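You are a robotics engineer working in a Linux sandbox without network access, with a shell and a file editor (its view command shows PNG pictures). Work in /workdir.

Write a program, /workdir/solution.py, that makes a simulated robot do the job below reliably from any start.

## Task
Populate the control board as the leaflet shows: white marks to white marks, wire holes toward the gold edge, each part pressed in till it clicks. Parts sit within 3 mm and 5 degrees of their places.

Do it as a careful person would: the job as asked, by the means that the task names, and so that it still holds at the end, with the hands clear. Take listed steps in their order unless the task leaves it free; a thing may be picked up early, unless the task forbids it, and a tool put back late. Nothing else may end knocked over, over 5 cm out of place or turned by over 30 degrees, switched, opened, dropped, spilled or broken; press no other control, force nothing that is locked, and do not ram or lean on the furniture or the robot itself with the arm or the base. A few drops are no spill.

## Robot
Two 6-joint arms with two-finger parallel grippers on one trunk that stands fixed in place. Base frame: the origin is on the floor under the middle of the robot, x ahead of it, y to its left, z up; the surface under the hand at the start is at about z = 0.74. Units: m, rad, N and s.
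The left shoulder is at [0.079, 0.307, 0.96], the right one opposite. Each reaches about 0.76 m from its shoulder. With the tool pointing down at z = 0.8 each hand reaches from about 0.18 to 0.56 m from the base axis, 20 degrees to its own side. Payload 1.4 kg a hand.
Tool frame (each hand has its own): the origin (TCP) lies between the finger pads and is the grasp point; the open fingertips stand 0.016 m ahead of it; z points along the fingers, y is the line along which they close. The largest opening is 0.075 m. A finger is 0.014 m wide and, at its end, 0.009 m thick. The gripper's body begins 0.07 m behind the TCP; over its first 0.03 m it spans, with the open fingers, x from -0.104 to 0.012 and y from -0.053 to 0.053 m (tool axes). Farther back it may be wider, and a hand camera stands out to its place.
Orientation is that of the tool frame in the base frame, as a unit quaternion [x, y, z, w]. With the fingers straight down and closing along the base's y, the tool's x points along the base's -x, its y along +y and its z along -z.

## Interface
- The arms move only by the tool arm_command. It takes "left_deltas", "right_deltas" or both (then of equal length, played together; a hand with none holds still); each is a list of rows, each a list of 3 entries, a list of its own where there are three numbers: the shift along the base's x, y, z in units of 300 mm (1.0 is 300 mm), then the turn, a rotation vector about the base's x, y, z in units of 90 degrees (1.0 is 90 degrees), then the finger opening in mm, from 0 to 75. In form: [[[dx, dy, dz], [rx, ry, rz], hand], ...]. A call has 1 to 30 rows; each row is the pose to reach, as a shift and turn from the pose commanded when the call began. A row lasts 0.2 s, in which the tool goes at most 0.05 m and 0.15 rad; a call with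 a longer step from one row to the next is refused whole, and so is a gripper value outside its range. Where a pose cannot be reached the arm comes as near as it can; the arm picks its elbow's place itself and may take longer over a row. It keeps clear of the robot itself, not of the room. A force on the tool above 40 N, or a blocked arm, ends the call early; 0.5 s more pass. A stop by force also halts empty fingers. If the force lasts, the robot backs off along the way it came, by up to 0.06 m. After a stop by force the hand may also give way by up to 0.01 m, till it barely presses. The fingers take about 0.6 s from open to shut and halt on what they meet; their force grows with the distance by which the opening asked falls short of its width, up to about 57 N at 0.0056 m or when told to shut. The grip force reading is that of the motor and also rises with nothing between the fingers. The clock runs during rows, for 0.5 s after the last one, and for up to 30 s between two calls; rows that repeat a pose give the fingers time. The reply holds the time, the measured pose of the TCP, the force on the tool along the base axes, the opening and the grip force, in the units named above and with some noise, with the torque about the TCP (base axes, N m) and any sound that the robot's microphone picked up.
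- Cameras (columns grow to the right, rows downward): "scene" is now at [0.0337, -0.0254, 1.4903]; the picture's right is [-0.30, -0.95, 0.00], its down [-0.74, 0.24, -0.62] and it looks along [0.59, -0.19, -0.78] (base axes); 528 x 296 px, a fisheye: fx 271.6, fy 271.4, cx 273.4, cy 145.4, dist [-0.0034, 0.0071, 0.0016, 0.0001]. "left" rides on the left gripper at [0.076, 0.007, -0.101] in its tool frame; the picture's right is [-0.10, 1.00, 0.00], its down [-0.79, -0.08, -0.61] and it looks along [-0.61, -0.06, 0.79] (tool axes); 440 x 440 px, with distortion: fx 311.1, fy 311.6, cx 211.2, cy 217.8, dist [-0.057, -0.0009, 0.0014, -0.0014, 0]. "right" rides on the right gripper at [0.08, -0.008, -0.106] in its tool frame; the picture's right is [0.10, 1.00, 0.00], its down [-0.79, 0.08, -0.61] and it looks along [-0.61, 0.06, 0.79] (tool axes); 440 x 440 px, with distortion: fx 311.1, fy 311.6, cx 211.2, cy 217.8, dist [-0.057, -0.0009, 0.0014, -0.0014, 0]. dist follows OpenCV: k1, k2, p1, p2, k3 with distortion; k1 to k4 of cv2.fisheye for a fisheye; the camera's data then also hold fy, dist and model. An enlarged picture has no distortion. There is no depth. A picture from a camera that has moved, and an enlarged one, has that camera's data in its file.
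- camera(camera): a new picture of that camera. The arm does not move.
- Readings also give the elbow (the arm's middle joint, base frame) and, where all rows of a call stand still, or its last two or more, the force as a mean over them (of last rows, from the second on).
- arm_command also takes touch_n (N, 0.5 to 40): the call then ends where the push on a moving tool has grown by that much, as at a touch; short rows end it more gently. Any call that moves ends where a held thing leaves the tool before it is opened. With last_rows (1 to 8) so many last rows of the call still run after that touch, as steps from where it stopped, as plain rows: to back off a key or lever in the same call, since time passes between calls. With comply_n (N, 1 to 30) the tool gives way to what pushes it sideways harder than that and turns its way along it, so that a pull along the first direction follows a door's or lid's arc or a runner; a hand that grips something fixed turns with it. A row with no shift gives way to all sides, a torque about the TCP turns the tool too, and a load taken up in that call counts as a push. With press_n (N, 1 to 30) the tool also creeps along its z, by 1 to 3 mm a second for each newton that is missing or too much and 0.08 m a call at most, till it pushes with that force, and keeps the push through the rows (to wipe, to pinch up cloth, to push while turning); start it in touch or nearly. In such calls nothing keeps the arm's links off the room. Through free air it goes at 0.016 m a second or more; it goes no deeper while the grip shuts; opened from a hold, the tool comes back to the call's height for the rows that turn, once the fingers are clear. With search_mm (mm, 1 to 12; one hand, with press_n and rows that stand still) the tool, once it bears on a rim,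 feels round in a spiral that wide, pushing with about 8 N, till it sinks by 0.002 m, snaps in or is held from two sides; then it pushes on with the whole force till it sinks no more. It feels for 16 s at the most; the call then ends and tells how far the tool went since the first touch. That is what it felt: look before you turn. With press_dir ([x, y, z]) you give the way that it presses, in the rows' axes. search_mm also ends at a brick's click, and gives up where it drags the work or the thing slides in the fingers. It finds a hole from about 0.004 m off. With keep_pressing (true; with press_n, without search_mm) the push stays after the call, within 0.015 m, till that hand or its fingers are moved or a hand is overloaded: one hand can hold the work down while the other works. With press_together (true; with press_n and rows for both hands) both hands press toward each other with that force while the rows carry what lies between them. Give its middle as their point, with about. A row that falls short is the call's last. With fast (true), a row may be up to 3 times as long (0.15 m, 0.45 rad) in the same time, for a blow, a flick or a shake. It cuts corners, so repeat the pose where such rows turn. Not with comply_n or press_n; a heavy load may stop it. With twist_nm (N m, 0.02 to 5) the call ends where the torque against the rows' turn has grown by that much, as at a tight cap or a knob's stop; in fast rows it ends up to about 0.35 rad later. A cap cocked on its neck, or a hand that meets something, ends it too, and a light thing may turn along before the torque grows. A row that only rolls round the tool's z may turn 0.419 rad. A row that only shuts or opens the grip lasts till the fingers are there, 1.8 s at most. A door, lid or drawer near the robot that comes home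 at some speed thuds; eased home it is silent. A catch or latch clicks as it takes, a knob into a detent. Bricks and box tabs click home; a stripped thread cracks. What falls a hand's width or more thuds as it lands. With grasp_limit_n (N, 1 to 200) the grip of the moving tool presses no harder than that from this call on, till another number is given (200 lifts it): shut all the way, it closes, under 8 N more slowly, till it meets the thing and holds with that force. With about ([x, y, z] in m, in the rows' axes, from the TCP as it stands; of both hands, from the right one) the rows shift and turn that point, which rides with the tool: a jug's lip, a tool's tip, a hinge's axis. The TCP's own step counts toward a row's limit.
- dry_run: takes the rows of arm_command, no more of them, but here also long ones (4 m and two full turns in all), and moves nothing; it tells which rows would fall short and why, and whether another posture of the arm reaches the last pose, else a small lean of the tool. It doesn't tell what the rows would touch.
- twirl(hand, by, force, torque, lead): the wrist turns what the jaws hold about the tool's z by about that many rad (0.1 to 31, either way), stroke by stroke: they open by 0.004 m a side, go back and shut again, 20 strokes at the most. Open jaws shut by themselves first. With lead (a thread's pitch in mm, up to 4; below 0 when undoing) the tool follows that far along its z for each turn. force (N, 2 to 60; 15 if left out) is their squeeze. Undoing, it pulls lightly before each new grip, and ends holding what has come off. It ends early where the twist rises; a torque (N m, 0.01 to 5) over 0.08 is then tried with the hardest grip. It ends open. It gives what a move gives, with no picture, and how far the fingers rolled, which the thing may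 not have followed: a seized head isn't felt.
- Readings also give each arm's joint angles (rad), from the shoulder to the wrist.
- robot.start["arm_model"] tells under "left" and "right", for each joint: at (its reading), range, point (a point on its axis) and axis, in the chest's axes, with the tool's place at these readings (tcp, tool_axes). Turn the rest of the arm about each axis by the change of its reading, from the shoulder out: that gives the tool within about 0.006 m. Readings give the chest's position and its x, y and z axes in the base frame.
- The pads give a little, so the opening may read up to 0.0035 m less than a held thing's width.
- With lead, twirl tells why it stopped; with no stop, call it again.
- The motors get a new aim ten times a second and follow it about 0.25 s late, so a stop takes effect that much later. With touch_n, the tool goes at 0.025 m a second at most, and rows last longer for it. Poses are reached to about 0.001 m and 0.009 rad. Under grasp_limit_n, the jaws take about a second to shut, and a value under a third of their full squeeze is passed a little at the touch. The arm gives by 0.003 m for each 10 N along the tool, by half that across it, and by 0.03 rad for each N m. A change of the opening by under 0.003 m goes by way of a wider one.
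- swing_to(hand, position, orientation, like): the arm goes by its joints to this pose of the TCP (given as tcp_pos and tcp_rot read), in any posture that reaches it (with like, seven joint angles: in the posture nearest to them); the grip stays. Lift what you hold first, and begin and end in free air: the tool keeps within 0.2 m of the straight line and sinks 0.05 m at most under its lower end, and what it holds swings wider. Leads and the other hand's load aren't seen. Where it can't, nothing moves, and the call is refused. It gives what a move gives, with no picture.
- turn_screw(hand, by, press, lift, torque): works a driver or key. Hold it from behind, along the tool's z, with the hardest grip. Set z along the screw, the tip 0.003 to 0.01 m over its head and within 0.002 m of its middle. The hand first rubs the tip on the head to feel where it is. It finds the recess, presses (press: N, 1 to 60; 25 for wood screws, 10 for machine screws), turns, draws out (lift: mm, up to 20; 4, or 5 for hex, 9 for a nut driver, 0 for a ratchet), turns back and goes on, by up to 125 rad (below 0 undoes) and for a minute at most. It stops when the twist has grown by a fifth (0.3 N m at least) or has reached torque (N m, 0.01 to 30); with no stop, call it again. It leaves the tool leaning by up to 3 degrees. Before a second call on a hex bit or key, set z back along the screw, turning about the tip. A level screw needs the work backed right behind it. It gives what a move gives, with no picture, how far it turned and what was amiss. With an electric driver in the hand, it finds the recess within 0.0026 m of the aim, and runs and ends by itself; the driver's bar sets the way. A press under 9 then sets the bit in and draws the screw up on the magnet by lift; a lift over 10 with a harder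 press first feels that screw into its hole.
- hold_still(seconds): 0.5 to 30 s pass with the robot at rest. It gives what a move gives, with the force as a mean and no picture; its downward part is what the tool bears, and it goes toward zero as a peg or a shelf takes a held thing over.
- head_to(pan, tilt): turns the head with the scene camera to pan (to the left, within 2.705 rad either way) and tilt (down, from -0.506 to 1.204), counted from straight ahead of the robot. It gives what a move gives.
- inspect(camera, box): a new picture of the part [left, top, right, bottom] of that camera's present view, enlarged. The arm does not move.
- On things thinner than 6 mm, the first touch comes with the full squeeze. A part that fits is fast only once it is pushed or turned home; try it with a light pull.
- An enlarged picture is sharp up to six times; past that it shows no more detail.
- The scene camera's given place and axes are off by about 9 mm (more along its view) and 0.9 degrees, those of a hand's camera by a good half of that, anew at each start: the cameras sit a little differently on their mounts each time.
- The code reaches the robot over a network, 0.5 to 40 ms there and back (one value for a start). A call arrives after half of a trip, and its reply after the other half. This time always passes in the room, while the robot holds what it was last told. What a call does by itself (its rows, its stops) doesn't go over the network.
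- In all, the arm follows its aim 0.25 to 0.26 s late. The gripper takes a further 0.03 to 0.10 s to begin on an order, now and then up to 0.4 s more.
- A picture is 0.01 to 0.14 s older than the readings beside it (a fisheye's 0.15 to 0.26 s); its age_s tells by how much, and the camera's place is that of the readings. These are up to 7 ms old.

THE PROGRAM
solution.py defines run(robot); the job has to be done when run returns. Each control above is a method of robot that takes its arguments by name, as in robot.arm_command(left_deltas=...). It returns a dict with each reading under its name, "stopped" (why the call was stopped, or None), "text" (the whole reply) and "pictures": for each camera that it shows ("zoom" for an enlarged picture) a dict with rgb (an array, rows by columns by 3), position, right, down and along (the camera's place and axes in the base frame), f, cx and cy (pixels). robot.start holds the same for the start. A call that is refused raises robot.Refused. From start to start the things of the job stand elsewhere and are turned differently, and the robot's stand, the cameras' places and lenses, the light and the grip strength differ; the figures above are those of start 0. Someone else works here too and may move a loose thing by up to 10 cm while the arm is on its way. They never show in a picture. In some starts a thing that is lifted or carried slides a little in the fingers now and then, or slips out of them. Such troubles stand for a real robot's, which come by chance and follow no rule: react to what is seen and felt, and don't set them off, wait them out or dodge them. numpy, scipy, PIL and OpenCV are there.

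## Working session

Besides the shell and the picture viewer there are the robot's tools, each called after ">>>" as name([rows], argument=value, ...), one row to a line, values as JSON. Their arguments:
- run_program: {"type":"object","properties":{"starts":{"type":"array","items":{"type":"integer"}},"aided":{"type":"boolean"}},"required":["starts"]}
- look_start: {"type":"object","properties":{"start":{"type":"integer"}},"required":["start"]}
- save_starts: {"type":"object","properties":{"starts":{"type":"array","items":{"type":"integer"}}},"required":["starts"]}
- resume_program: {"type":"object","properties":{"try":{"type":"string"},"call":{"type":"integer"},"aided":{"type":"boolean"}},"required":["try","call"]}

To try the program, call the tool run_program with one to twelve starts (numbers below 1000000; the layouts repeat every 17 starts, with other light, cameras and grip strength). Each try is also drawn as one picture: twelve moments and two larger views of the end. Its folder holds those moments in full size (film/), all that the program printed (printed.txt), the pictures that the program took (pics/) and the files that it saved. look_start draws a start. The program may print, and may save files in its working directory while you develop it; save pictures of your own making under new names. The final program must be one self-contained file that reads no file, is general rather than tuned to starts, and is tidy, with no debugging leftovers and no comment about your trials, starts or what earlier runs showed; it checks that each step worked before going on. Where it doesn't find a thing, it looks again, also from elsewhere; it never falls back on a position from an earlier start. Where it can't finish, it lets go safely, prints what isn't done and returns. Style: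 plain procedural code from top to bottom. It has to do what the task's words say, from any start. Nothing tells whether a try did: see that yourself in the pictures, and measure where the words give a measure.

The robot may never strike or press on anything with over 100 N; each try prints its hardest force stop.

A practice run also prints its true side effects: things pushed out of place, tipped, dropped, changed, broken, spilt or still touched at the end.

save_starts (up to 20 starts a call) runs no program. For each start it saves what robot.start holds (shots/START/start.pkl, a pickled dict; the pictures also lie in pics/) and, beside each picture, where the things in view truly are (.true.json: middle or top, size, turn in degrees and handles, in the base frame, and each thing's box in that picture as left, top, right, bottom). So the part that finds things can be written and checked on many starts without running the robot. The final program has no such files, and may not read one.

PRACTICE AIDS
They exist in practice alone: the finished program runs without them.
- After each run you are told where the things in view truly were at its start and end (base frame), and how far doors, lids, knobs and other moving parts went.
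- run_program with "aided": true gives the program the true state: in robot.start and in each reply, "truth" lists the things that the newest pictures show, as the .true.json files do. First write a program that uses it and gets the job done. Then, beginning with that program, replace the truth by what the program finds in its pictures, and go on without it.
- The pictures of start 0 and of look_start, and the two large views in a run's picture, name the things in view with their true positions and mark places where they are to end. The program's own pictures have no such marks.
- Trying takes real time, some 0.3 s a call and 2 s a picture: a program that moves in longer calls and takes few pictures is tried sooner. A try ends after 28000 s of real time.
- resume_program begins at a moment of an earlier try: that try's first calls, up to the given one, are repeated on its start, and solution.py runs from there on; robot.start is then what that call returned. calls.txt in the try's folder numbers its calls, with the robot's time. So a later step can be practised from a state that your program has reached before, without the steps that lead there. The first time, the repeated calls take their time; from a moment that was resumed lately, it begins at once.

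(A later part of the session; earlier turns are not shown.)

```bash
cd /workdir; cat dev/hook.py; cat src/80_run.py
```

```text
# ======== development logging (not part of the final program)
import pickle, time, os, traceback
LOG = []
T0, LIMIT = time.time(), 2400
_call = call
def call(name, **k):
    t = time.time()
    if t - T0 > LIMIT: raise RuntimeError("dev time limit")
    r = _call(name, **k)
    e = {a: b for a, b in r.items() if a != "pictures"}
    e["pics"] = {c: {a: b for a, b in p.items() if a != "rgb"} for c, p in r.get("pictures", {}).items()}
    e.update(name=name, args=k, real=time.time() - t, n=len(LOG) + 1, tag=S.get("tag"), scene=S["scene"],
             arms={h: {a: (b.copy() if hasattr(b, "copy") else b) for a, b in S[h].items() if a != "views"} for h in SIDE if h in S})
    LOG.append(e)
    if e.get("heard") or e.get("stopped") or "out of reach" in e.get("text", ""): dbg("      !", e.get("heard"), e.get("stopped"), [l for l in e["text"].split("\n") if "out of reach" in l])
    if len(LOG) % 100 == 0: pickle.dump({"log": LOG}, open("log.pkl", "wb"))
    return r
def note(**k):
    LOG[-1].setdefault("note", {}).update(k)
def snapshot():
    return pickle.dumps({k: v for k, v in S.items() if k not in ("robot", "now")})
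_run = run
def run(robot):
    np.set_printoptions(precision=2, suppress=True, linewidth=200)
    try:
        _run(robot)
    except Exception:
        print(traceback.format_exc()[-250:]); dbg("CRASH", traceback.format_exc().replace("\n", " | "))
    finally:
        pickle.dump({"start": {a: b for a, b in robot.start.items() if a != "pictures"}, "log": LOG, "S": snapshot()}, open("log.pkl", "wb"))
SHOTS = []
def dbg(tag, *a, draw=None, **k):
    def f(v): return "%.2f" % v if isinstance(v, (float, np.floating)) else str(np.round(v, 1)) if isinstance(v, np.ndarray) else str(v)
    line = " ".join([str(len(LOG)), tag, *map(str, a), *(n + "=" + f(v) for n, v in k.items())])
    if draw is not None:
        view, name, T = draw
        im = cv2.resize(np.ascontiguousarray(view["rgb"][..., ::-1]), None, fx=1.5, fy=1.5)
        for p in project(view, outline(view, SHAPES[name], T)[0]): cv2.circle(im, tuple(np.int32(((p + 0.5) * 1.5 - 0.5) * 16).tolist()), 12, (0, 0, 255), -1, cv2.LINE_AA, 4)
        cv2.imwrite("d%04d_%s.jpg" % (len(LOG), tag), im)
    open("dbg.txt", "a").write(line + "\n")
def sounds():
    return S["now"].get("heard"), S["now"]["stopped"]
def truth_check(hand, goal, name=None):
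    if "truth" not in S["robot"].start: return
    est = goal if name else held_pose(hand); name = name or S[hand]["held"]["name"]
    call("camera", camera=hand); tr = LOG[-1].get("truth", [])
    B = np.r_[np.round((-S["base"][:2, 3] - [0.34, 0.02]) / 0.05) * 0.05 + [0.34, 0.02], 0.756]; m = apply(est, SHAPES[name]["middle"])
    t = min(tr, key=lambda t: norm(np.array(t["centre"]) - B - m), default=None)
    if t: dbg("   truth", t["name"], off_est=(np.array(t["centre"]) - B - m) * 1e3, off_goal=(np.array(t["centre"]) - B - apply(goal, SHAPES[name]["middle"])) * 1e3, yaw=t.get("yaw"), tilt=t.get("tilt"))
def fallen_truth(name, T):
    if "truth" not in S["robot"].start: return
    B = np.r_[np.round((-S["base"][:2, 3] - [0.34, 0.02]) / 0.05) * 0.05 + [0.34, 0.02], 0.756]; m = apply(T, SHAPES[name]["middle"])
    t = min(LOG[-1].get("truth", []), key=lambda t: norm(np.array(t["centre"]) - B - m), default=None)
    if t: dbg("   truth", t["name"], off_est=(np.array(t["centre"]) - B - m) * 1e3, yaw=t.get("yaw"), tilt=t.get("tilt"), est_tilt=np.degrees(np.arccos(T[2, 2])))
DROPPED = {}
def trouble(hand, name, goal):
    if "rng" not in DROPPED:
        DROPPED["rng"] = np.random.default_rng(int(1e4 * sum(abs(x) for x in S["robot"].start["left_tcp_pos"])) + SEED)
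    key, rng = tuple(np.round(goal[:2, 3], 3)), DROPPED["rng"]
    if key in DROPPED or not holds(hand) or seating_pose(hand, goal) is None: return
    DROPPED[key] = 1
    if rng.random() > DROP.get(kind(name), 0): return
    T = seating_pose(hand, goal) @ S[hand]["held"]["grasp"]
    for _ in range(30):
        U = pose(np.r_[np.clip(goal[:2, 3] + rng.normal(0, 0.03, 2), [-0.08, -0.12], [0.08, 0.12]) - goal[:2, 3], rng.uniform(0.015, 0.045)]) @ T
        if room(hand, U) > 0.05 and path_clearance(hand, [joints_for(hand, U)] * 1 + [joints_for(hand, raised(U, 0.01))]) > 0.008: break
    else: return
    travel(hand, U)
    dbg("DROP", at=apply(held_pose(hand), SHAPES[name]["middle"]) * 1e3)
    set_fingers(hand, 1000 * S[hand]["held"]["width"] + 8); call("hold_still", seconds=0.5)
DROP, SEED = {"capacitor": 0.35, "fuse": 0.7, "relay": 0.25, "plug": 0.5, "spacer": 0.3}, 1
def skip(name): return kind(name) in SKIP
SKIP = []
def go_on(name):
    print("FAILED", name)
    if not DROP or any(S[h]["held"] for h in SIDE): return False
    for thing in [thing for thing in S["loose"] if thing["name"] == name][:1]:
        S["loose"] = [other for other in S["loose"] if other is not thing]; S["fixed"].append(thing)
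    return True
def keep_case(views, thing):
    B = np.r_[np.round((-S["base"][:2, 3] - [0.34, 0.02]) / 0.05) * 0.05 + [0.34, 0.02], 0.756]
    truth = [dict(t, m=np.array(t["centre"]) - B) for e in LOG[-6:] for t in e.get("truth", [])]
    slim = [{k: v for k, v in view.items() if k in ("rgb", "f", "c", "T", "table", "fingers")} for view in views]
    pickle.dump(dict(views=slim, thing=thing, fixed=S["fixed"], loose=[t for t in S["loose"] if t is not thing], base=S["base"], truth=truth), open("case%04d.pkl" % len(LOG), "wb"))


# ---------------------------------------------------------------- the job

def prepare():
    """Find the board and all that is on the bench, and calibrate both arms; tells whether that worked."""
    for hand in SIDE:
        park(hand)
    S["base"] = find_board()
    if S["base"] is None:
        return False
    for hand in SIDE:
        S[hand]["base"] = S["base"]
    view = look_over()
    leaflet = find_leaflet(view)
    S["fixed"] += [{"name": "leaflet", "T": leaflet}] * (leaflet is not None)
    S["fixed"] += survey(view, ["capacitor rack", "fuse rack"])
    S["loose"], S["first colours"] = survey(view, missing()), colours_of(view)
    map_heights()
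    for hand in SIDE:
        if not learn_arm(hand):
            return False
        S[hand]["table"] = table_tones(call("camera", camera=hand)["pictures"][hand]["rgb"])
        park(hand)
        dbg("learnt", hand, n=len(S[hand]["views"]), fit=S[hand]["fit"] * 1e3, table=S[hand]["table"] * 100)
    S["base"] = pose(np.mean([apply(S[hand]["base"], CHEST) for hand in SIDE], 0) - CHEST)
    look_elsewhere(np.zeros(3))
    return True


def next_move(name, goal, failed):
    """The best way on with a part of this name: hand, part, the tool's pose, the grasp's width and a shift; or None.

    A part that has fallen comes first. One that lies in too tight a place isn't gripped, but slid out by the shift.
    """
    things = [thing for thing in S["loose"] if thing["name"] == name]
    things = [thing for thing in things if thing["fallen"]] or things
    choices = [(cost + 3.5 * sum(norm(gap(T, other) * [1, 1, 1, 30, 30, 30]) < 0.35 for other in failed), hand, T, width, thing)
               for thing in things for cost, hand, T, width in grasp_choices(thing, goal)]
    choices.sort(key=lambda choice: choice[0])
    cost, hand, T, width, thing = next((choice for choice in choices if reachable(*choice[1:3])), [np.inf] + [None] * 4)
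    for tight in things if cost > 9 else []:
        choice = drag_choice(tight, goal, min(cost - 3, 99))
        if choice:
            return choice[0], tight, choice[1], 0, choice[2]
    if thing is None:
        dbg("no choice", len(choices))
        return None
    dbg("choice", hand, cost=cost, tilt=np.degrees(np.arctan2(T[2, 0], -T[2, 2])), width=width * 1e3, at=middle_of(thing) * 1e3)
    return hand, thing, T, width, None


def carry(hand, goal):
    """Seat the held part, or else set it down for a better grasp; tells whether it is seated."""
    held = S[hand]["held"]
    if kind(held["name"]) == "fuse":
        measure_grasp(hand)
        truth_check(hand, np.eye(4))
        for _ in range(4 if held["width"] == 0.019 else 0):
            angle = blade_angle(held["grasp"])
            if holds(hand) and -30 < angle < 90 and (angle > 36 or seating_pose(hand, goal) is None):
                pivot(hand, after_pivot(hand, goal)[1])
    trouble(hand, held["name"], goal)
    if holds(hand) and seating_pose(hand, goal) is not None and seat(hand, seating_pose(hand, goal)):
        return True
    if not (holds(hand) and put_down(hand, goal)):
        dbg("LOST")
        empty(hand)
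        rise(hand, 0.04)
        look_again(tool(hand)[:3, 3])
    return False


def place(name, goal):
    """Bring a part of this name to the goal, gripping it anew as often as that takes; tells whether it is seated."""
    failed, looks = [], 0
    for _ in range(14):
        move = next_move(name, goal, failed)
        if move is None:
            looks += 1
            if looks > 2:
                break
            look_again(goal[:3, 3])
            continue
        hand, thing, T, width, shift = move
        moved = approach(hand, thing, T, width)
        if moved is None:
            continue
        if shift is not None:
            drag(hand, moved @ T, shift)
            look_again(middle_of(thing) + shift)
        elif pick(hand, thing, T, width, moved):
            S["loose"] = [other for other in S["loose"] if other is not thing]
            if carry(hand, goal):
                return True
        else:
            failed.append(T)
            empty(hand)
            look_again(middle_of(thing))
        if S[hand]["held"]:
            break
    return False


def run(robot):
    set_up(robot)
    S["steps"] = list(JOB)
    try:
        ready = prepare()
        if not ready:
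            print("The board could not be seen well enough to work on it.")
        while ready and S["steps"]:
            name, socket_name, position = S["steps"][0]
            goal = SOCKETS[socket_name][1] @ position
            dbg("=====", name)
            if not place(name, goal) and not go_on(name):
                break
            S["fixed"].append({"name": name, "T": goal})
            del S["steps"][0]
    except robot.Refused as refusal:
        print("The robot refused a call:", refusal)
    for name, socket_name, _ in S["steps"]:
        print(f"Not done: the {name} is not seated at {socket_name}.")
    if "heights" in S:
        map_heights()
        for hand in SIDE:
            empty(hand)
            park(hand)
```

```bash
cd /workdir; cat src/28_survey.py src/60_pick.py
```

```text
# ---------------------------------------------------------------- surveying the bench

FLAT = np.diag([0.002, 0.002, 0.1, 0.003, 0.003, 0.0003]) ** 2
ASKEW = spread(0.2, 0.004)


def ways_to_lie(name, faces, floor):
    return [raised(turn(Z, yaw) @ resting(name, face), floor) for face in faces
            for yaw in np.arange(0, SYMMETRY.get(kind(name), 360) if face in (0, 5) else 360, 7.5)]


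def screens(things):
    return [(SHAPES[thing["name"]], thing["T"], thing.get("margin", 0)) for thing in things]


def find_leaflet(view):
    """The pose of the leaflet's stand, from the long edge at its foot where the picture turns brighter."""
    corner, step = np.array([0.42, 0.44]), 0.002
    top = np.log(top_view(view, corner, (0.28, 0.88), step, TABLE).mean(2, dtype=np.float32) + 12)
    lit = cv2.blur(top, (1, 3))
    rise = np.clip(np.roll(lit, 3, 0) - np.roll(lit, -5, 0), 0, 0.2) * (np.roll(top, -8, 0) > 3)
    best = []
    for degrees in range(-24, 25):
        slant = cv2.getRotationMatrix2D((220, 70), degrees, 1)
        line = cv2.blur(cv2.warpAffine(rise, slant, rise.shape[::-1]), (210, 3))[10:-10]
        _, strength, _, (u, v) = cv2.minMaxLoc(line)
        best.append((strength, -degrees, corner - step * (cv2.invertAffineTransform(slant) @ [u, v + 10, 1])[::-1]))
    strength, degrees, middle = max(best, key=lambda line: line[0])
    return pose(np.r_[middle, 0]) @ turn(Z, degrees) if strength > 0.08 else None


def stitched(views):
    """One wide view from enlarged pictures that a camera took without moving."""
    f = max(view["f"] for view in views)
    corners = np.array([(np.array([[0, 0], view["rgb"].shape[1::-1]]) - view["c"]) * f / view["f"] for view in views])
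    centre, size = -corners.min((0, 1)), np.ptp(corners, axis=(0, 1)).astype(int).tolist()
    total = 0
    for view in views:
        ramp = np.minimum(np.minimum(*np.ogrid[1:len(view["rgb"]) + 1, 1:len(view["rgb"]) + 1]), 40)
        weight = np.float32(np.minimum(ramp, ramp[::-1, ::-1]) ** 2)[..., None]
        k = f / view["f"]
        total = total + cv2.warpAffine(np.dstack([view["rgb"] * weight, weight]), np.c_[k * np.eye(2), centre - k * view["c"]], size)
    rgb = cv2.convertScaleAbs(total[..., :3] / (total[..., 3:] + 1e-6))
    return {"rgb": rgb, "f": f, "c": centre, "T": views[0]["T"], "shown": total[..., 3] > 20}


def colours_of(view):
    """The view's tones against the table's, at half its size."""
    if "colours" not in view:
        small = cv2.blur(view["rgb"], (2, 2))[::2, ::2]
        view["colours"] = tones_of(small) - (view["table"] if "table" in view else table_tones(small))
    return view["colours"]


def spots_like(view, name, known, changed=None):
    """The points of the table where something of this thing's colours lies, apart from the known things.

    With a map of what has changed in the view, only that counts.
    """
    body, tones = SHAPES[name], colours_of(view)
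    if "places" not in view:
        rows, columns = np.indices(tones.shape[:2]).reshape(2, -1)
        view["places"] = on_plane(view, 2 * np.c_[columns, rows], TABLE + 0.008).reshape(tones.shape)
    places = view["places"]
    scale = np.median(norm(np.diff(places[len(places) // 2], axis=0)))
    free = (places[..., 0] > -0.155) & (places[..., 0] < 0.42) & (abs(places[..., 1] - 0.01) < 0.65)
    free = np.uint8(free & view["shown"][::2, ::2] if "shown" in view else free)
    for thing in known:
        for hull in SHAPES[thing["name"]]["hulls"] * (thing["name"] != name + " rack"):
            hull = apply(thing["T"], hull)
            if apply(inv(view["T"]), hull)[:, 2].min() > 0.02:
                cv2.fillConvexPoly(free, cv2.convexHull(np.int32(project(view, hull) / 2 + 0.5)), 0)
    free = cv2.erode(free, np.ones((5, 5) if changed is None else (3, 3)))
    closing = np.ones((2 * int(0.007 / scale) + 1,) * 2)
    if changed is not None:
        free *= changed
    elif main_paint(body) in ("white", "grey"):
        edgy = cv2.morphologyEx(tones[..., 0], cv2.MORPH_GRADIENT, np.ones((3, 3))) > 0.1
        free = cv2.morphologyEx(np.uint8(edgy) * free, cv2.MORPH_CLOSE, closing)
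    paints = ("blue", "lime", "black") if name == "display" else (main_paint(body),)
    widths = np.array([0.008, 0.04] if kind(name) == "rack" else [0.35 * body["radius"]] * 2) / scale
    mass = cv2.GaussianBlur(np.max([painted(tones, paint) for paint in paints], 0) * free, (0, 0), widths[1], sigmaY=widths[0])
    peaks = (mass == cv2.dilate(mass, np.ones((15, 15)))) & (mass > 0.18)
    return places[peaks][np.argsort(-mass[peaks])][:14]


def middle_of(thing):
    return apply(thing["T"], SHAPES[thing["name"]]["middle"])


def floor_under(point):
    """The height at which a part stands at this point: in the capacitors' rack it is a little over the table."""
    for thing in S["fixed"]:
        if thing["name"] == "capacitor rack" and (abs(apply(inv(thing["T"]), point)[:2]) < [0.025, 0.075]).all():
            return TABLE + 0.004
    return TABLE


def grounded(view, name, T):
    """The pose T moved along the line of sight to the lowest place where the part isn't inside something known."""
    middle, points = apply(T, SHAPES[name]["middle"]), apply(T, SHAPES[name]["faces"][:, 0])
    points -= 0.003 * (points - middle) * [1, 1, 0] / norm(points - middle)[:, None]
    ray = view["T"][:3, 3] - middle
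    shifts = np.arange(-0.04, 0.06, 0.0004)[:, None] * ray / ray[2]
    moved = points + shifts[:, None]
    return pose(shifts[((moved[..., 2] < height_under(moved, 0) - 0.0004).mean(1) < 0.015).argmax()]) @ T


def locate_fallen(view, name, point, faces):
    """Look for a part that may lie aslant, or on top of other things; gives the likeness and the pose."""
    leans = [np.eye(4)] + [turn(axis, degrees) for axis in (X, Y) for degrees in (-25, 25)]
    score, T = locate(view, name, point, 0.018, [lean @ T for T in ways_to_lie(name, faces, 0.002) for lean in leans], ASKEW)
    return score, grounded(view, name, T)


def fallen_fits(view, name, loose):
    """The likenesses and poses of what may be this part, fallen onto the board or against something.

    In the head's view it must lie where something has changed. In others, only a vivid part can be told from the board.
    """
    body, fits, changed = SHAPES[name], [], None
    if "shown" in view:
        changed = cv2.medianBlur(np.uint8(norm((colours_of(view) - S["first colours"]) * [1, 2, 2]) > 0.13), 3)
    elif main_paint(body) in ("black", "white", "grey", "green"):
        return fits
    hiding = (*RESTS, "leaflet", "rack" * (main_paint(body) == "black"))
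    for point in spots_like(view, name, [thing for thing in S["fixed"] if kind(thing["name"]) in hiding] + loose, changed)[:6]:
        score, T = locate_fallen(view, name, point, RESTS[kind(name)])
        pixels = np.int32(project(view, apply(T, body["faces"][:, 0])) / 2)
        share = 1 if changed is None else changed.take(pixels @ [1, changed.shape[1]], mode="clip").mean()
        dbg("   fallen", name, score=score, share=share, at=apply(T, body["middle"]) * 1e3)
        fits.append((score - 0.05 - 0.6 * max(0, 0.8 - share), T))
    return fits


def survey(view, names, mistaken=()):
    """Find things of these names, as many of each as are listed, as far as the view shows them; but not the mistaken ones."""
    found, names, hands = [], list(names), view.get("fingers", [])
    view["screens"] = screens(S["fixed"] + hands)
    for usual, enough in ((True, 0.8), (False, 0.6)):
        fits, loose = [], S["loose"] + found + hands
        for name in set(names):
            for point in spots_like(view, name, S["fixed"] + loose):
                if kind(name) == "rack":
                    fits.append((*locate(view, name, point, 0.03, [np.eye(4)], FLAT), name, False))
                    continue
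                floor, faces = floor_under(point) if name == "capacitor" else TABLE, RESTS[kind(name)]
                for tried, handicap in ((faces[:1], 0), (faces[1:], 0.12))[:2 - usual]:
                    score, T = locate(view, name, point, 0.018, ways_to_lie(name, tried, floor), FLAT)
                    fits.append((score - handicap, T, name, False))
            if not usual and "heights" in S:
                fits += [(score, T, name, True) for score, T in fallen_fits(view, name, loose)]
        for score, T, name, fallen in sorted(fits, key=lambda fit: -fit[0]):
            thing = {"name": name, "T": T, "score": score, "fallen": fallen}
            others = found + [other for other in mistaken if other["name"] == name]
            apart = all(norm(middle_of(thing) - middle_of(other)) > 0.014 for other in others)
            if score > enough - 0.15 * fallen and name in names and apart:
                found.append(thing)
                names.remove(name)
    return found


# ---------------------------------------------------------------- taking a part

NEARBY = np.diag([0.008, 0.008, 0.1, 0.003, 0.003, 0.0008]) ** 2


def look_over():
    """One sharp picture of the whole bench from the head, with both arms out of the way."""
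    for hand in SIDE:
        park(hand)
    return stitched([zoom("scene", [x, y, TABLE], 0.19) for x in (-0.03, 0.21) for y in (-0.42, -0.14, 0.14, 0.42)])


def view_from_hand(point, radius, others=()):
    """A picture of a ball round the point, taken by a hand from straight above or else unlike the others; or None."""
    ways = [(other["T"][:3, 3] - point) / norm(other["T"][:3, 3] - point) for other in others]
    choices = [(norm(ray) + (sum(2.5 * way for way in ways) - 2 * Z) @ ray / norm(ray) - 0.1 * SIDE[hand] * point[1], hand, T)
               for hand in SIDE if not S[hand]["held"] for T, ray in zip(*viewpoints(hand, point))]
    if not choices:
        return None
    _, hand, T = min(choices, key=lambda choice: choice[0])
    park(OTHER[hand])
    set_fingers(hand, 75)
    if not travel(hand, T, 0.05):
        return None
    if (abs(point[:2]) < [0.11, 0.15]).all():
        sight_near(hand, point)
    return dict(zoom(hand, point, radius), table=S[hand]["table"])


def missing():
    names = [step[0] for step in S["steps"]]
    for thing in S["loose"]:
        names.remove(thing["name"])
    return names


def best_fit(views, name, point):
    """The likeness and the pose of a fallen part that explains the most edges in all of these views."""
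    body, fits = SHAPES[name], []
    for view, face in itertools.product(views, RESTS[kind(name)]):
        T = locate_fallen(view, name, point, [face])[1]
        scores = np.array([locate(other, name, apply(T, body["middle"]), 0.005, [T], spread(0.04, 0.002))[0] for other in views])
        counts = np.array([len(outline(other, body, T, 9999)[0]) for other in views]) + 1
        fits.append(((scores - 0.6) @ counts, scores @ counts / counts.sum(), T))
    return max(fits, key=lambda fit: fit[0])[1:]


def look_closely(thing):
    """Look twice from a hand at a part that may have fallen, and note how it lies; gives how well the pictures show it."""
    name, point, views = thing["name"], middle_of(thing), []
    for _ in range(2):
        view = view_from_hand(point, SHAPES[name]["radius"] + 0.03, views)
        if view:
            view["screens"] = screens(view["fingers"] + [other for other in S["fixed"] + S["loose"] if other is not thing])
            views.append(view)
    if not views:
        return 0
    map_heights(but=thing)
    score, T = best_fit(views, name, point)
    keep_case(views, thing)
    if thing["fallen"] or score > 0.63 and T[2, :3] @ thing["T"][2, :3] < 0.95:
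        thing.update(T=T, fallen=True)
    dbg("closer", name, score=score, at=middle_of(thing) * 1e3, up=T[2, :3], fallen=thing["fallen"], draw=(views[-1], name, T))
    fallen_truth(name, T)
    return score


def search(view):
    """Note the missing parts that the view shows, and make sure of those that may lie otherwise than it seems."""
    mistaken = []
    for _ in range(3):
        found, count = survey(view, missing(), mistaken), len(mistaken)
        dbg("survey", [(t["name"], round(float(t["score"]), 2)) for t in found if t["score"] < 0.8 or t["fallen"]])
        S["loose"] += found
        map_heights()
        for thing in found:
            as_seen = dict(thing)
            boxy = thing["name"] == S["steps"][0][0] and kind(thing["name"]) in ("chip", "relay", "plug")
            if (thing["fallen"] or boxy) and look_closely(thing) < 0.63 and thing["fallen"]:
                mistaken.append(as_seen)
                S["loose"] = [other for other in S["loose"] if other is not thing]
            map_heights()
        if len(mistaken) == count:
            return


def look_elsewhere(near):
    """Search the bench with the hands' cameras for the parts that the head's doesn't show, beginning near a point."""
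    stations = [np.array([x, y, TABLE]) for x in (-0.07, 0.07, 0.21) for y in np.arange(-3, 4) * 0.14]
    for point in sorted(stations, key=lambda point: norm(point - near)):
        view = view_from_hand(point, 0.11) if missing() else None
        if view:
            search(view)
            dbg("elsewhere", at=point * 1e3, missing=missing())


def look_again(near):
    """Find all parts that aren't seated yet anew; near is where the last one was."""
    map_heights()
    view, S["loose"] = look_over(), []
    map_heights()
    search(view)
    look_elsewhere(near)


def seen_from_hand(hand, thing):
    """How the hand's camera finds a loose part moved from where it was noted (a shift and a turn about z), or None."""
    name, point = thing["name"], middle_of(thing)
    view = zoom(hand, point, SHAPES[name]["radius"] + 0.026)
    view["screens"] = screens(view["fingers"] + [other for other in S["loose"] + S["fixed"] if other is not thing])
    view["table"] = S[hand]["table"] = S[hand]["table"] if thing["fallen"] else table_tones(view["rgb"])
    spun = lambda degrees: pose(point) @ turn(Z, degrees) @ pose(-point)
    score, T = locate(view, name, point, 0.016, [spun(degrees) @ thing["T"] for degrees in (0, -12, 12)], NEARBY)
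    if kind(name) in ("chip", "plug"):
        other, U = locate(view, name, point, 0.016, [spun(180) @ thing["T"]], NEARBY)
        score, T = (other, U) if other > score + 0.04 else (score, T)
    yaw = 0 if name in ROUND and abs(T[2, 2]) > 0.9 else np.degrees(gap(thing["T"], T)[2])
    dbg("seen", name, score=score, shift=(apply(T, SHAPES[name]["middle"]) - point) * 1e3, yaw=yaw, draw=(view, name, T))
    return pose(apply(T, SHAPES[name]["middle"]) - point) @ spun(yaw) if score > 0.62 - 0.12 * thing["fallen"] else None


def tip_height(T):
    return apply(T, [[-0.0075, 0, 0.0155], [0.0065, 0, 0.0155]])[:, 2].min()


def held_pose(hand):
    return tool(hand) @ inv(S[hand]["held"]["grasp"])


def spare_room(T, width):
    """How much wider (mm) than a part the fingers can open with the tool at T."""
    return {0: 10, 1: 6}.get(tightness(T[None], np.array([width]))[0], 4)


def let_go(hand):
    width, S[hand]["held"] = max(S[hand]["held"]["width"], S["now"][hand + "_finger_gap"] + 0.001), None
    set_fingers(hand, 1000 * width + spare_room(raised(tool(hand), 0.003), width) - 1)


def approach(hand, thing, T, width):
    """Hover over a loose part and look at it; gives its move from where it was noted, or None if the plan is void."""
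    map_heights()
    park(OTHER[hand])
    map_heights(but=thing)
    hover = max(top_of(thing["name"], thing["T"])[2] - tip_height(T) + 0.025, 0.008 - clearance(T[None], width + 0.025, 1)[0])
    set_fingers(hand, 1000 * width + 25)
    if not travel(hand, raised(T, hover)):
        return None
    if (abs(T[:2, 3]) < [0.1, 0.14]).all():
        sight_near(hand, middle_of(thing))
    moved = seen_from_hand(hand, thing)
    if moved is None:
        rise(hand, 0.03)
        look_again(middle_of(thing))
    elif norm(apply(moved, middle_of(thing)) - middle_of(thing)) > 0.009 or norm(rotvec(moved[:3, :3])) > 0.2:
        thing["T"] = raised(moved @ thing["T"], thing["T"][2, 3] - (moved @ thing["T"])[2, 3])
        return None
    return moved


def pick(hand, thing, T, width, moved):
    """Grip a loose part with the tool at T, both moved as just seen, and lift it; tells whether the hand holds it."""
    name, body = thing["name"], SHAPES[thing["name"]]
    levels = apply(thing["T"], body["corners"])[:, 2] - tip_height(T)
    above, height, spare = levels.max(), -levels.min(), spare_room(T, width)
    spot, T = moved @ thing["T"], moved @ T
    S[hand]["opening"] = min(75, 1000 * width + spare)
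    settle(hand, raised(T, above + 0.004), 0.0002 * spare, 0.002, 5)
    on_table = height < 0.0025
    glide(hand, raised(T, -(height + 0.002) * on_table), 0.008)
    dbg("down", miss=gap(T, tool(hand)) * 1e3, height=height * 1e3, spare=spare)
    if tool(hand)[2, 3] - T[2, 3] < 0.004:
        miss = gap(tool(hand), T)
        if on_table:
            spot = raised(spot, -miss[5] + height)
        elif abs(miss[5]) > 0.0012 or norm(miss[3:5]) > 0.002:
            settle(hand, T, 0.002, 0.0012, 2)
            dbg("down again", miss=gap(T, tool(hand)) * 1e3)
        set_fingers(hand, 0, grasp_limit_n=200)
        grasp = inv(spot) @ tool(hand)
        middle = grasp[:3, 3] - grasp[:3, 1] * (grasp[:3, 1] @ (grasp[:3, 3] - body["middle"]))
        S[hand]["held"] = {"name": name, "grasp": pose(middle, (inv(spot) @ T)[:3, :3]), "width": width,
                           "spreads": (0.06, 0.003, 0.0012 if on_table else 0.003)}
        dbg("shut", gap=S["now"][hand + "_finger_gap"] * 1e3, width=width * 1e3)
        if not holds(hand):
            let_go(hand)
    rise(hand, above + 0.012)
    return holds(hand)


def drag(hand, T, shift):
    """Slide a loose part by this shift, with the shut fingertips set on its top at T."""
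    way = shift / norm(shift)
    set_fingers(hand, 0, grasp_limit_n=200)
    settle(hand, raised(T, 0.005), 0.001, 0.002, 4)
    glide(hand, raised(T, -0.003), 0.004)
    T = tool(hand)
    for step in np.linspace(0 * shift, shift, 2 + int(norm(shift) / 0.008)):
        if not push(hand, pose(step) @ T, way, apply(tool(hand), 0.0155 * Z), 2 * way * step.any() - 6 * Z):
            break
        dbg("   dragged", miss=gap(pose(step) @ T, tool(hand))[3:] * 1e3, felt=np.array(S["now"][hand + "_ft_force"]))
    ease(hand)
    rise(hand, 0.04)


def fit_grasp(view, name, prior, spreads):
    """The held part's pose in the tool's frame that suits the view best, and its score.

    It is thought to lie within spreads (pitch, x, z) of the prior, unless the view tells clearly that it has slid.
    """
    body, is_fuse = SHAPES[name], kind(name) == "fuse"
    hinge, carry = apply(prior, FUSE_TOP) if is_fuse else 0.01 * Z, np.eye(6)
    carry[3:, :3] = np.cross(np.eye(3), prior[:3, 3] - hinge).T
    doubt = lambda pitch, x, z: carry @ np.diag([0.015, pitch, 0.015, x, 0.0006, z]) ** 2 @ carry.T
    rough, fits, patch = [], [], cut_out(view, apply(prior, body["middle"]), body["radius"] + 0.02)
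    patch["screens"] = view["screens"]
    for pitch, (x, z) in itertools.product(range(-30, 31, 10), ((0, 0), (-3, 0), (3, 0), (0, -3), (0, 3))):
        start = at(x, 0, z) @ pose(hinge) @ turn(Y, pitch) @ pose(-hinge) @ prior
        rough.append(fit_shape(view, body, start, doubt(0.07, 0.002, 0.002), (4, 2)))
    starts = [prior] + [fit[0] for fit in sorted(rough, key=lambda fit: -fit[2])[:8]]
    for start, (cover, handicap) in itertools.product(starts, ((doubt(*spreads), 0), (doubt(0.2, 0.004, 0.004), 0.05))):
        T, _, score = fit_shape(view, body, start, cover, (3, 2, 1, 1), prior)
        change, count = gap(prior, T), len(outline(view, body, T)[0])
        score *= count / (count + 15)
        if is_fuse:
            score = 0.6 * score + 0.4 * likeness(patch, body, T, np.zeros((1, 2), int))[0]
        fits.append((score - 0.007 * change @ np.linalg.solve(cover, change) - handicap, T))
    return max(fits, key=lambda fit: fit[0])


def measure_grasp(hand):
    """Measure in a picture how the part lies in the fingers; gives how well the picture bears it out."""
    held = S[hand]["held"]
    body, prior = SHAPES[held["name"]], inv(held["grasp"])
    view = zoom(hand, apply(tool(hand) @ prior, body["middle"]), body["radius"] + 0.008)
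    view["T"], view["table"] = S[hand]["mount"], S[hand]["table"]
    view["screens"] = [(finger, inv(tool(hand)) @ T, margin) for finger, T, margin in screens(view["fingers"])]
    score, T = fit_grasp(view, held["name"], prior, held["spreads"])
    dbg("grasp", score=score, change=np.r_[gap(prior, T)[:3], apply(T, body["middle"]) - apply(prior, body["middle"])] * 1e3, draw=(view, held["name"], T))
    note(prior=prior, fitted=T, part=held["name"])
    held.update(grasp=inv(T), spreads=(0.03, 0.0008, 0.0008))
    return score


def set_down(hand, poses, costs):
    """Let go of the held part at the cheapest of these poses that the arm can get to; gives its index, or None."""
    held = S[hand]["held"]
    costs = costs + pose_costs(hand, raised(poses, 0.002).reshape(-1, 4, 4), held["grasp"][None],
                               np.array([held["width"]])).reshape(poses.shape[:-2])
    for index in zip(*np.unravel_index(np.argsort(costs, axis=None)[:20], costs.shape)):
        T = poses[index] @ held["grasp"]
        if costs[index] < np.inf and holds(hand) and reachable(hand, T) and travel(hand, raised(T, 0.012)) and holds(hand):
            glide(hand, raised(T, -0.002), 0.006)
            dbg("set down", cost=costs[index], at=T[:3, 3] * 1e3, miss=gap(T, tool(hand)) * 1e3)
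            let_go(hand)
            rise(hand, 0.035)
            return index
    return None


def put_down(hand, goal):
    """Set the held part on the table where it can best be gripped anew; tells whether that worked."""
    name = S[hand]["held"]["name"]
    stops, rest, _ = ways_on(name, goal, held_pose(hand)[2, :3])
    poses = alike(name, leaning(name, stops), False)
    index = set_down(hand, poses, np.minimum(rest, 50)[:, None, None] + 2 * abs(poses[..., 2, 2]) * (name == "capacitor"))
    dbg("layover", index)
    if index is not None:
        S["loose"].append({"name": name, "T": stops[index[0]], "fallen": False})
    return index is not None


def empty(hand):
    """If anything is left between the fingers, lower it onto free table just as it hangs there."""
    held, opening = S[hand]["held"], S["now"][hand + "_finger_gap"]
    if held and opening > 0.0015:
        held["width"] = held["width"] if holds(hand) else opening + 0.001
        body, hanging = SHAPES[held["name"]], DOWN @ inv(held["grasp"])
        hanging = raised(hanging, max(0.0165, -apply(hanging, body["corners"])[:, 2].min()))
        spots = free_spots(body["radius"] + 0.01)
        set_down(hand, np.array([pose(spot) @ turn(Z, yaw) @ hanging for spot in spots for yaw in range(0, 360, 30)]), 0)
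    if S["now"][hand + "_finger_gap"] <= 0.0015:
        S[hand]["held"] = None
```

>>> run_program(starts=[5,9,40,42], aided=true)

```text
start 5: the program ran to its end; ended at 1700 s after 1001 calls; force stops 0; side effects: cb terminal0 is still touched; picture: runs/037_start5/film.png
truly, at the start (base frame, m): long chip middle [0.33, 0.318, 0.745], turned 79.0 degrees; short chip middle [0.283, 0.283, 0.745], turned 129.0 degrees; round blue capacitor middle [0.43, -0.16, 0.767], turned -144.0 degrees; round blue capacitor middle [0.43, -0.21, 0.767], turned -144.0 degrees; round blue capacitor middle [0.43, -0.26, 0.767], turned -144.0 degrees; black plug-in relay middle [0.454, 0.253, 0.755], turned -150.0 degrees; orange plug-in relay middle [0.472, 0.337, 0.755], turned -127.0 degrees; orange plug-in relay middle [0.377, 0.262, 0.755], turned -46.0 degrees; black plug-in relay middle [0.426, 0.392, 0.755], turned -100.0 degrees; red plug-in fuse middle [0.617, -0.197, 0.743], turned -46.0 degrees; yellow plug-in fuse middle [0.299, -0.313, 0.743], turned -37.0 degrees; purple plug-in fuse middle [0.257, -0.175, 0.743], turned -25.0 degrees; green terminal plug middle [0.263, -0.108, 0.751], turned -25.0 degrees; grey terminal plug middle [0.566, -0.074, 0.751], turned 31.0 degrees; white spacer middle [0.379, -0.133, 0.754], turned 135.0 degrees; white spacer middle [0.522, -0.11, 0.754], turned 118.0 degrees
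truly, at the end (base frame, m): long chip middle [0.39, 0.138, 0.762], turned -90.0 degrees; short chip middle [0.39, 0.049, 0.762], turned -90.0 degrees; round blue capacitor middle [0.338, 0.094, 0.767], turned -90.0 degrees; round blue capacitor middle [0.338, 0.03, 0.767], turned -90.0 degrees; round blue capacitor middle [0.338, 0.158, 0.767], turned -90.0 degrees; orange plug-in relay middle [0.448, 0.124, 0.772], turned -90.0 degrees; orange plug-in relay middle [0.448, 0.079, 0.772], turned -90.0 degrees; black plug-in relay middle [0.448, 0.032, 0.772], turned 90.0 degrees; red plug-in fuse middle [0.378, -0.029, 0.767], turned 90.0 degrees; green terminal plug middle [0.456, -0.026, 0.782], turned -90.0 degrees; grey terminal plug middle [0.566, -0.074, 0.751], turned 31.0 degrees; white spacer middle [0.379, -0.133, 0.754], turned 135.0 degrees; display module middle [0.568, 0.126, 0.745], turned 44.0 degrees; control board middle [0.39, 0.07, 0.763], turned -90.0 degrees; leaflet middle [0.769, 0.045, 0.873], turned -94.0 degrees
FAILED purple fuse
FAILED grey plug
 = LOG[-1].get("truth", [])
    ~~~~^^^^^^^^^^^^^^^^^^^^^^^
  File "solution.py", line 2015, in call
    if t - T0 > LIMIT: raise RuntimeError("dev time limit")
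                       ^^^^^^^^^^^^^^^^^^^^^^^^^^^^^^^^^^^^
RuntimeError: dev time limit

start 9: the program ran to its end; ended at 1789 s after 935 calls; force stops 0; side effects: cb fuse1 is still touched; picture: runs/037_start9/film.png
truly, at the start (base frame, m): long chip middle [0.387, 0.157, 0.745], turned -21.0 degrees; short chip middle [0.399, 0.252, 0.745], turned -105.0 degrees; round blue capacitor middle [0.53, -0.26, 0.767], turned -144.0 degrees; round blue capacitor middle [0.53, -0.36, 0.767], turned -144.0 degrees; black plug-in relay middle [0.665, 0.052, 0.755], turned -22.0 degrees; orange plug-in relay middle [0.545, 0.346, 0.755], turned 144.0 degrees; orange plug-in relay middle [0.542, 0.191, 0.755], turned 106.0 degrees; black plug-in relay middle [0.457, 0.236, 0.755], turned 93.0 degrees; red plug-in fuse middle [0.49, -0.23, 0.743], turned 45.0 degrees; yellow plug-in fuse middle [0.451, -0.291, 0.745], turned 123.0 degrees; purple plug-in fuse middle [0.419, -0.431, 0.743], turned 126.0 degrees; green terminal plug middle [0.378, -0.204, 0.751], turned -161.0 degrees; grey terminal plug middle [0.623, -0.195, 0.751], turned 74.0 degrees; white spacer middle [0.582, 0.154, 0.754], turned -53.0 degrees; white spacer middle [0.517, 0.149, 0.754], turned 65.0 degrees; display module middle [0.628, 0.245, 0.745], turned -84.0 degrees
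truly, at the end (base frame, m): long chip middle [0.49, 0.038, 0.762], turned -90.0 degrees; short chip middle [0.49, -0.052, 0.763], turned -90.0 degrees; round blue capacitor middle [0.438, -0.006, 0.767], turned -90.0 degrees; round blue capacitor middle [0.438, -0.07, 0.766], turned -90.0 degrees; round blue capacitor middle [0.438, 0.058, 0.767], turned -90.0 degrees; black plug-in relay middle [0.547, -0.068, 0.772], turned -90.0 degrees; orange plug-in relay middle [0.57, 0.019, 0.771], turned 89.0 degrees; orange plug-in relay middle [0.548, 0.024, 0.772], turned 89.0 degrees; black plug-in relay middle [0.548, 0.07, 0.772], turned 90.0 degrees; red plug-in fuse middle [0.478, -0.129, 0.767], turned 90.0 degrees; yellow plug-in fuse middle [0.53, -0.125, 0.769], turned 79.0 degrees; green terminal plug middle [0.378, -0.204, 0.751], turned -161.0 degrees; grey terminal plug middle [0.623, -0.195, 0.751], turned 74.0 degrees; display module middle [0.628, 0.245, 0.745], turned -84.0 degrees; control board middle [0.49, -0.03, 0.763], turned -90.0 degrees; leaflet middle [0.862, 0.031, 0.873], turned -84.0 degrees
FAILED orange relay
s_to(hand, rows[first:first + 25]), comply_n=30, **options)
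  File "solution.py", line 2015, in call
    if t - T0 > LIMIT: raise RuntimeError("dev time limit")
                       ^^^^^^^^^^^^^^^^^^^^^^^^^^^^^^^^^^^^
RuntimeError: dev time limit

start 40: the program ran to its end; ended at 1663 s after 957 calls; force stops 0; side effects: none; picture: runs/037_start40/film.png
truly, at the start (base frame, m): long chip middle [0.429, 0.459, 0.745], turned -145.0 degrees; short chip middle [0.261, 0.429, 0.745], turned -34.0 degrees; round blue capacitor middle [0.38, -0.11, 0.767], turned -144.0 degrees; round blue capacitor middle [0.38, -0.16, 0.767], turned -144.0 degrees; round blue capacitor middle [0.38, -0.21, 0.767], turned -144.0 degrees; black plug-in relay middle [0.244, 0.322, 0.755], turned -75.0 degrees; orange plug-in relay middle [0.537, 0.508, 0.755], turned 77.0 degrees; orange plug-in relay middle [0.639, 0.35, 0.755], turned -122.0 degrees; black plug-in relay middle [0.545, 0.228, 0.755], turned 7.0 degrees; red plug-in fuse middle [0.223, -0.067, 0.743], turned -164.0 degrees; yellow plug-in fuse middle [0.205, 0.006, 0.743], turned 100.0 degrees; purple plug-in fuse middle [0.247, -0.202, 0.743], turned -61.0 degrees; green terminal plug middle [0.536, -0.001, 0.751], turned -86.0 degrees; grey terminal plug middle [0.218, -0.245, 0.751], turned -81.0 degrees; white spacer middle [0.392, -0.065, 0.754], turned -77.0 degrees; white spacer middle [0.421, -0.25, 0.754], turned 81.0 degrees
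truly, at the end (base frame, m): long chip middle [0.34, 0.188, 0.763], turned -90.0 degrees; short chip middle [0.34, 0.098, 0.761], turned -89.0 degrees; round blue capacitor middle [0.288, 0.144, 0.767], turned -90.0 degrees; round blue capacitor middle [0.288, 0.079, 0.766], turned -90.0 degrees; round blue capacitor middle [0.288, 0.207, 0.767], turned -90.0 degrees; black plug-in relay middle [0.398, 0.082, 0.772], turned -90.0 degrees; orange plug-in relay middle [0.397, 0.174, 0.772], turned 91.0 degrees; orange plug-in relay middle [0.397, 0.128, 0.772], turned -90.0 degrees; black plug-in relay middle [0.397, 0.22, 0.772], turned -90.0 degrees; red plug-in fuse middle [0.314, 0.004, 0.762], turned 102.0 degrees; green terminal plug middle [0.536, -0.001, 0.751], turned -86.0 degrees; grey terminal plug middle [0.35, 0.01, 0.767], turned -93.0 degrees; white spacer middle [0.392, -0.065, 0.754], turned -77.0 degrees; display module middle [0.478, 0.359, 0.745], turned -102.0 degrees
FAILED red fuse
FAILED purple fuse
s_to(hand, rows[first:first + 25]), comply_n=30, **options)
  File "solution.py", line 2015, in call
    if t - T0 > LIMIT: raise RuntimeError("dev time limit")
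                       ^^^^^^^^^^^^^^^^^^^^^^^^^^^^^^^^^^^^
RuntimeError: dev time limit

start 42: the program ran to its end; ended at 1430 s after 770 calls; force stops 0; side effects: none; picture: runs/037_start42/film.png
truly, at the start (base frame, m): long chip middle [0.654, 0.113, 0.745], turned -1.0 degrees; short chip middle [0.401, 0.349, 0.745], turned 88.0 degrees; round blue capacitor middle [0.53, -0.11, 0.767], turned -144.0 degrees; round blue capacitor middle [0.53, -0.16, 0.767], turned -144.0 degrees; round blue capacitor middle [0.53, -0.21, 0.767], turned -144.0 degrees; black plug-in relay middle [0.416, 0.42, 0.755], turned -152.0 degrees; orange plug-in relay middle [0.465, 0.459, 0.755], turned -168.0 degrees; black plug-in relay middle [0.518, 0.357, 0.755], turned -164.0 degrees; red plug-in fuse middle [0.585, -0.111, 0.743], turned -161.0 degrees; yellow plug-in fuse middle [0.628, -0.24, 0.743], turned 63.0 degrees; purple plug-in fuse middle [0.628, 0.056, 0.743], turned 1.0 degrees; green terminal plug middle [0.474, -0.214, 0.751], turned 150.0 degrees; grey terminal plug middle [0.493, -0.269, 0.751], turned -15.0 degrees; white spacer middle [0.551, -0.062, 0.754], turned 116.0 degrees; white spacer middle [0.373, -0.055, 0.754], turned -143.0 degrees; display module middle [0.549, 0.415, 0.745], turned -168.0 degrees
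truly, at the end (base frame, m): long chip middle [0.49, 0.189, 0.761], turned -90.0 degrees; short chip middle [0.49, 0.098, 0.762], turned -90.0 degrees; round blue capacitor middle [0.438, 0.144, 0.766], turned -90.0 degrees; round blue capacitor middle [0.438, 0.08, 0.766], turned -90.0 degrees; round blue capacitor middle [0.438, 0.208, 0.766], turned -90.0 degrees; black plug-in relay middle [0.548, 0.22, 0.772], turned -90.0 degrees; orange plug-in relay middle [0.548, 0.128, 0.772], turned 90.0 degrees; orange plug-in relay middle [0.548, 0.174, 0.772], turned -90.0 degrees; black plug-in relay middle [0.625, 0.149, 0.75], turned 4.0 degrees; purple plug-in fuse middle [0.628, 0.056, 0.743], turned 1.0 degrees; green terminal plug middle [0.474, -0.214, 0.751], turned 150.0 degrees; grey terminal plug middle [0.493, -0.269, 0.751], turned -15.0 degrees; white spacer middle [0.551, -0.062, 0.754], turned 116.0 degrees; white spacer middle [0.373, -0.055, 0.754], turned -143.0 degrees; display module middle [0.549, 0.415, 0.745], turned -168.0 degrees
FAILED black relay
s_to(hand, rows[first:first + 25]), comply_n=30, **options)
  File "solution.py", line 2015, in call
    if t - T0 > LIMIT: raise RuntimeError("dev time limit")
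                       ^^^^^^^^^^^^^^^^^^^^^^^^^^^^^^^^^^^^
RuntimeError: dev time limit
```

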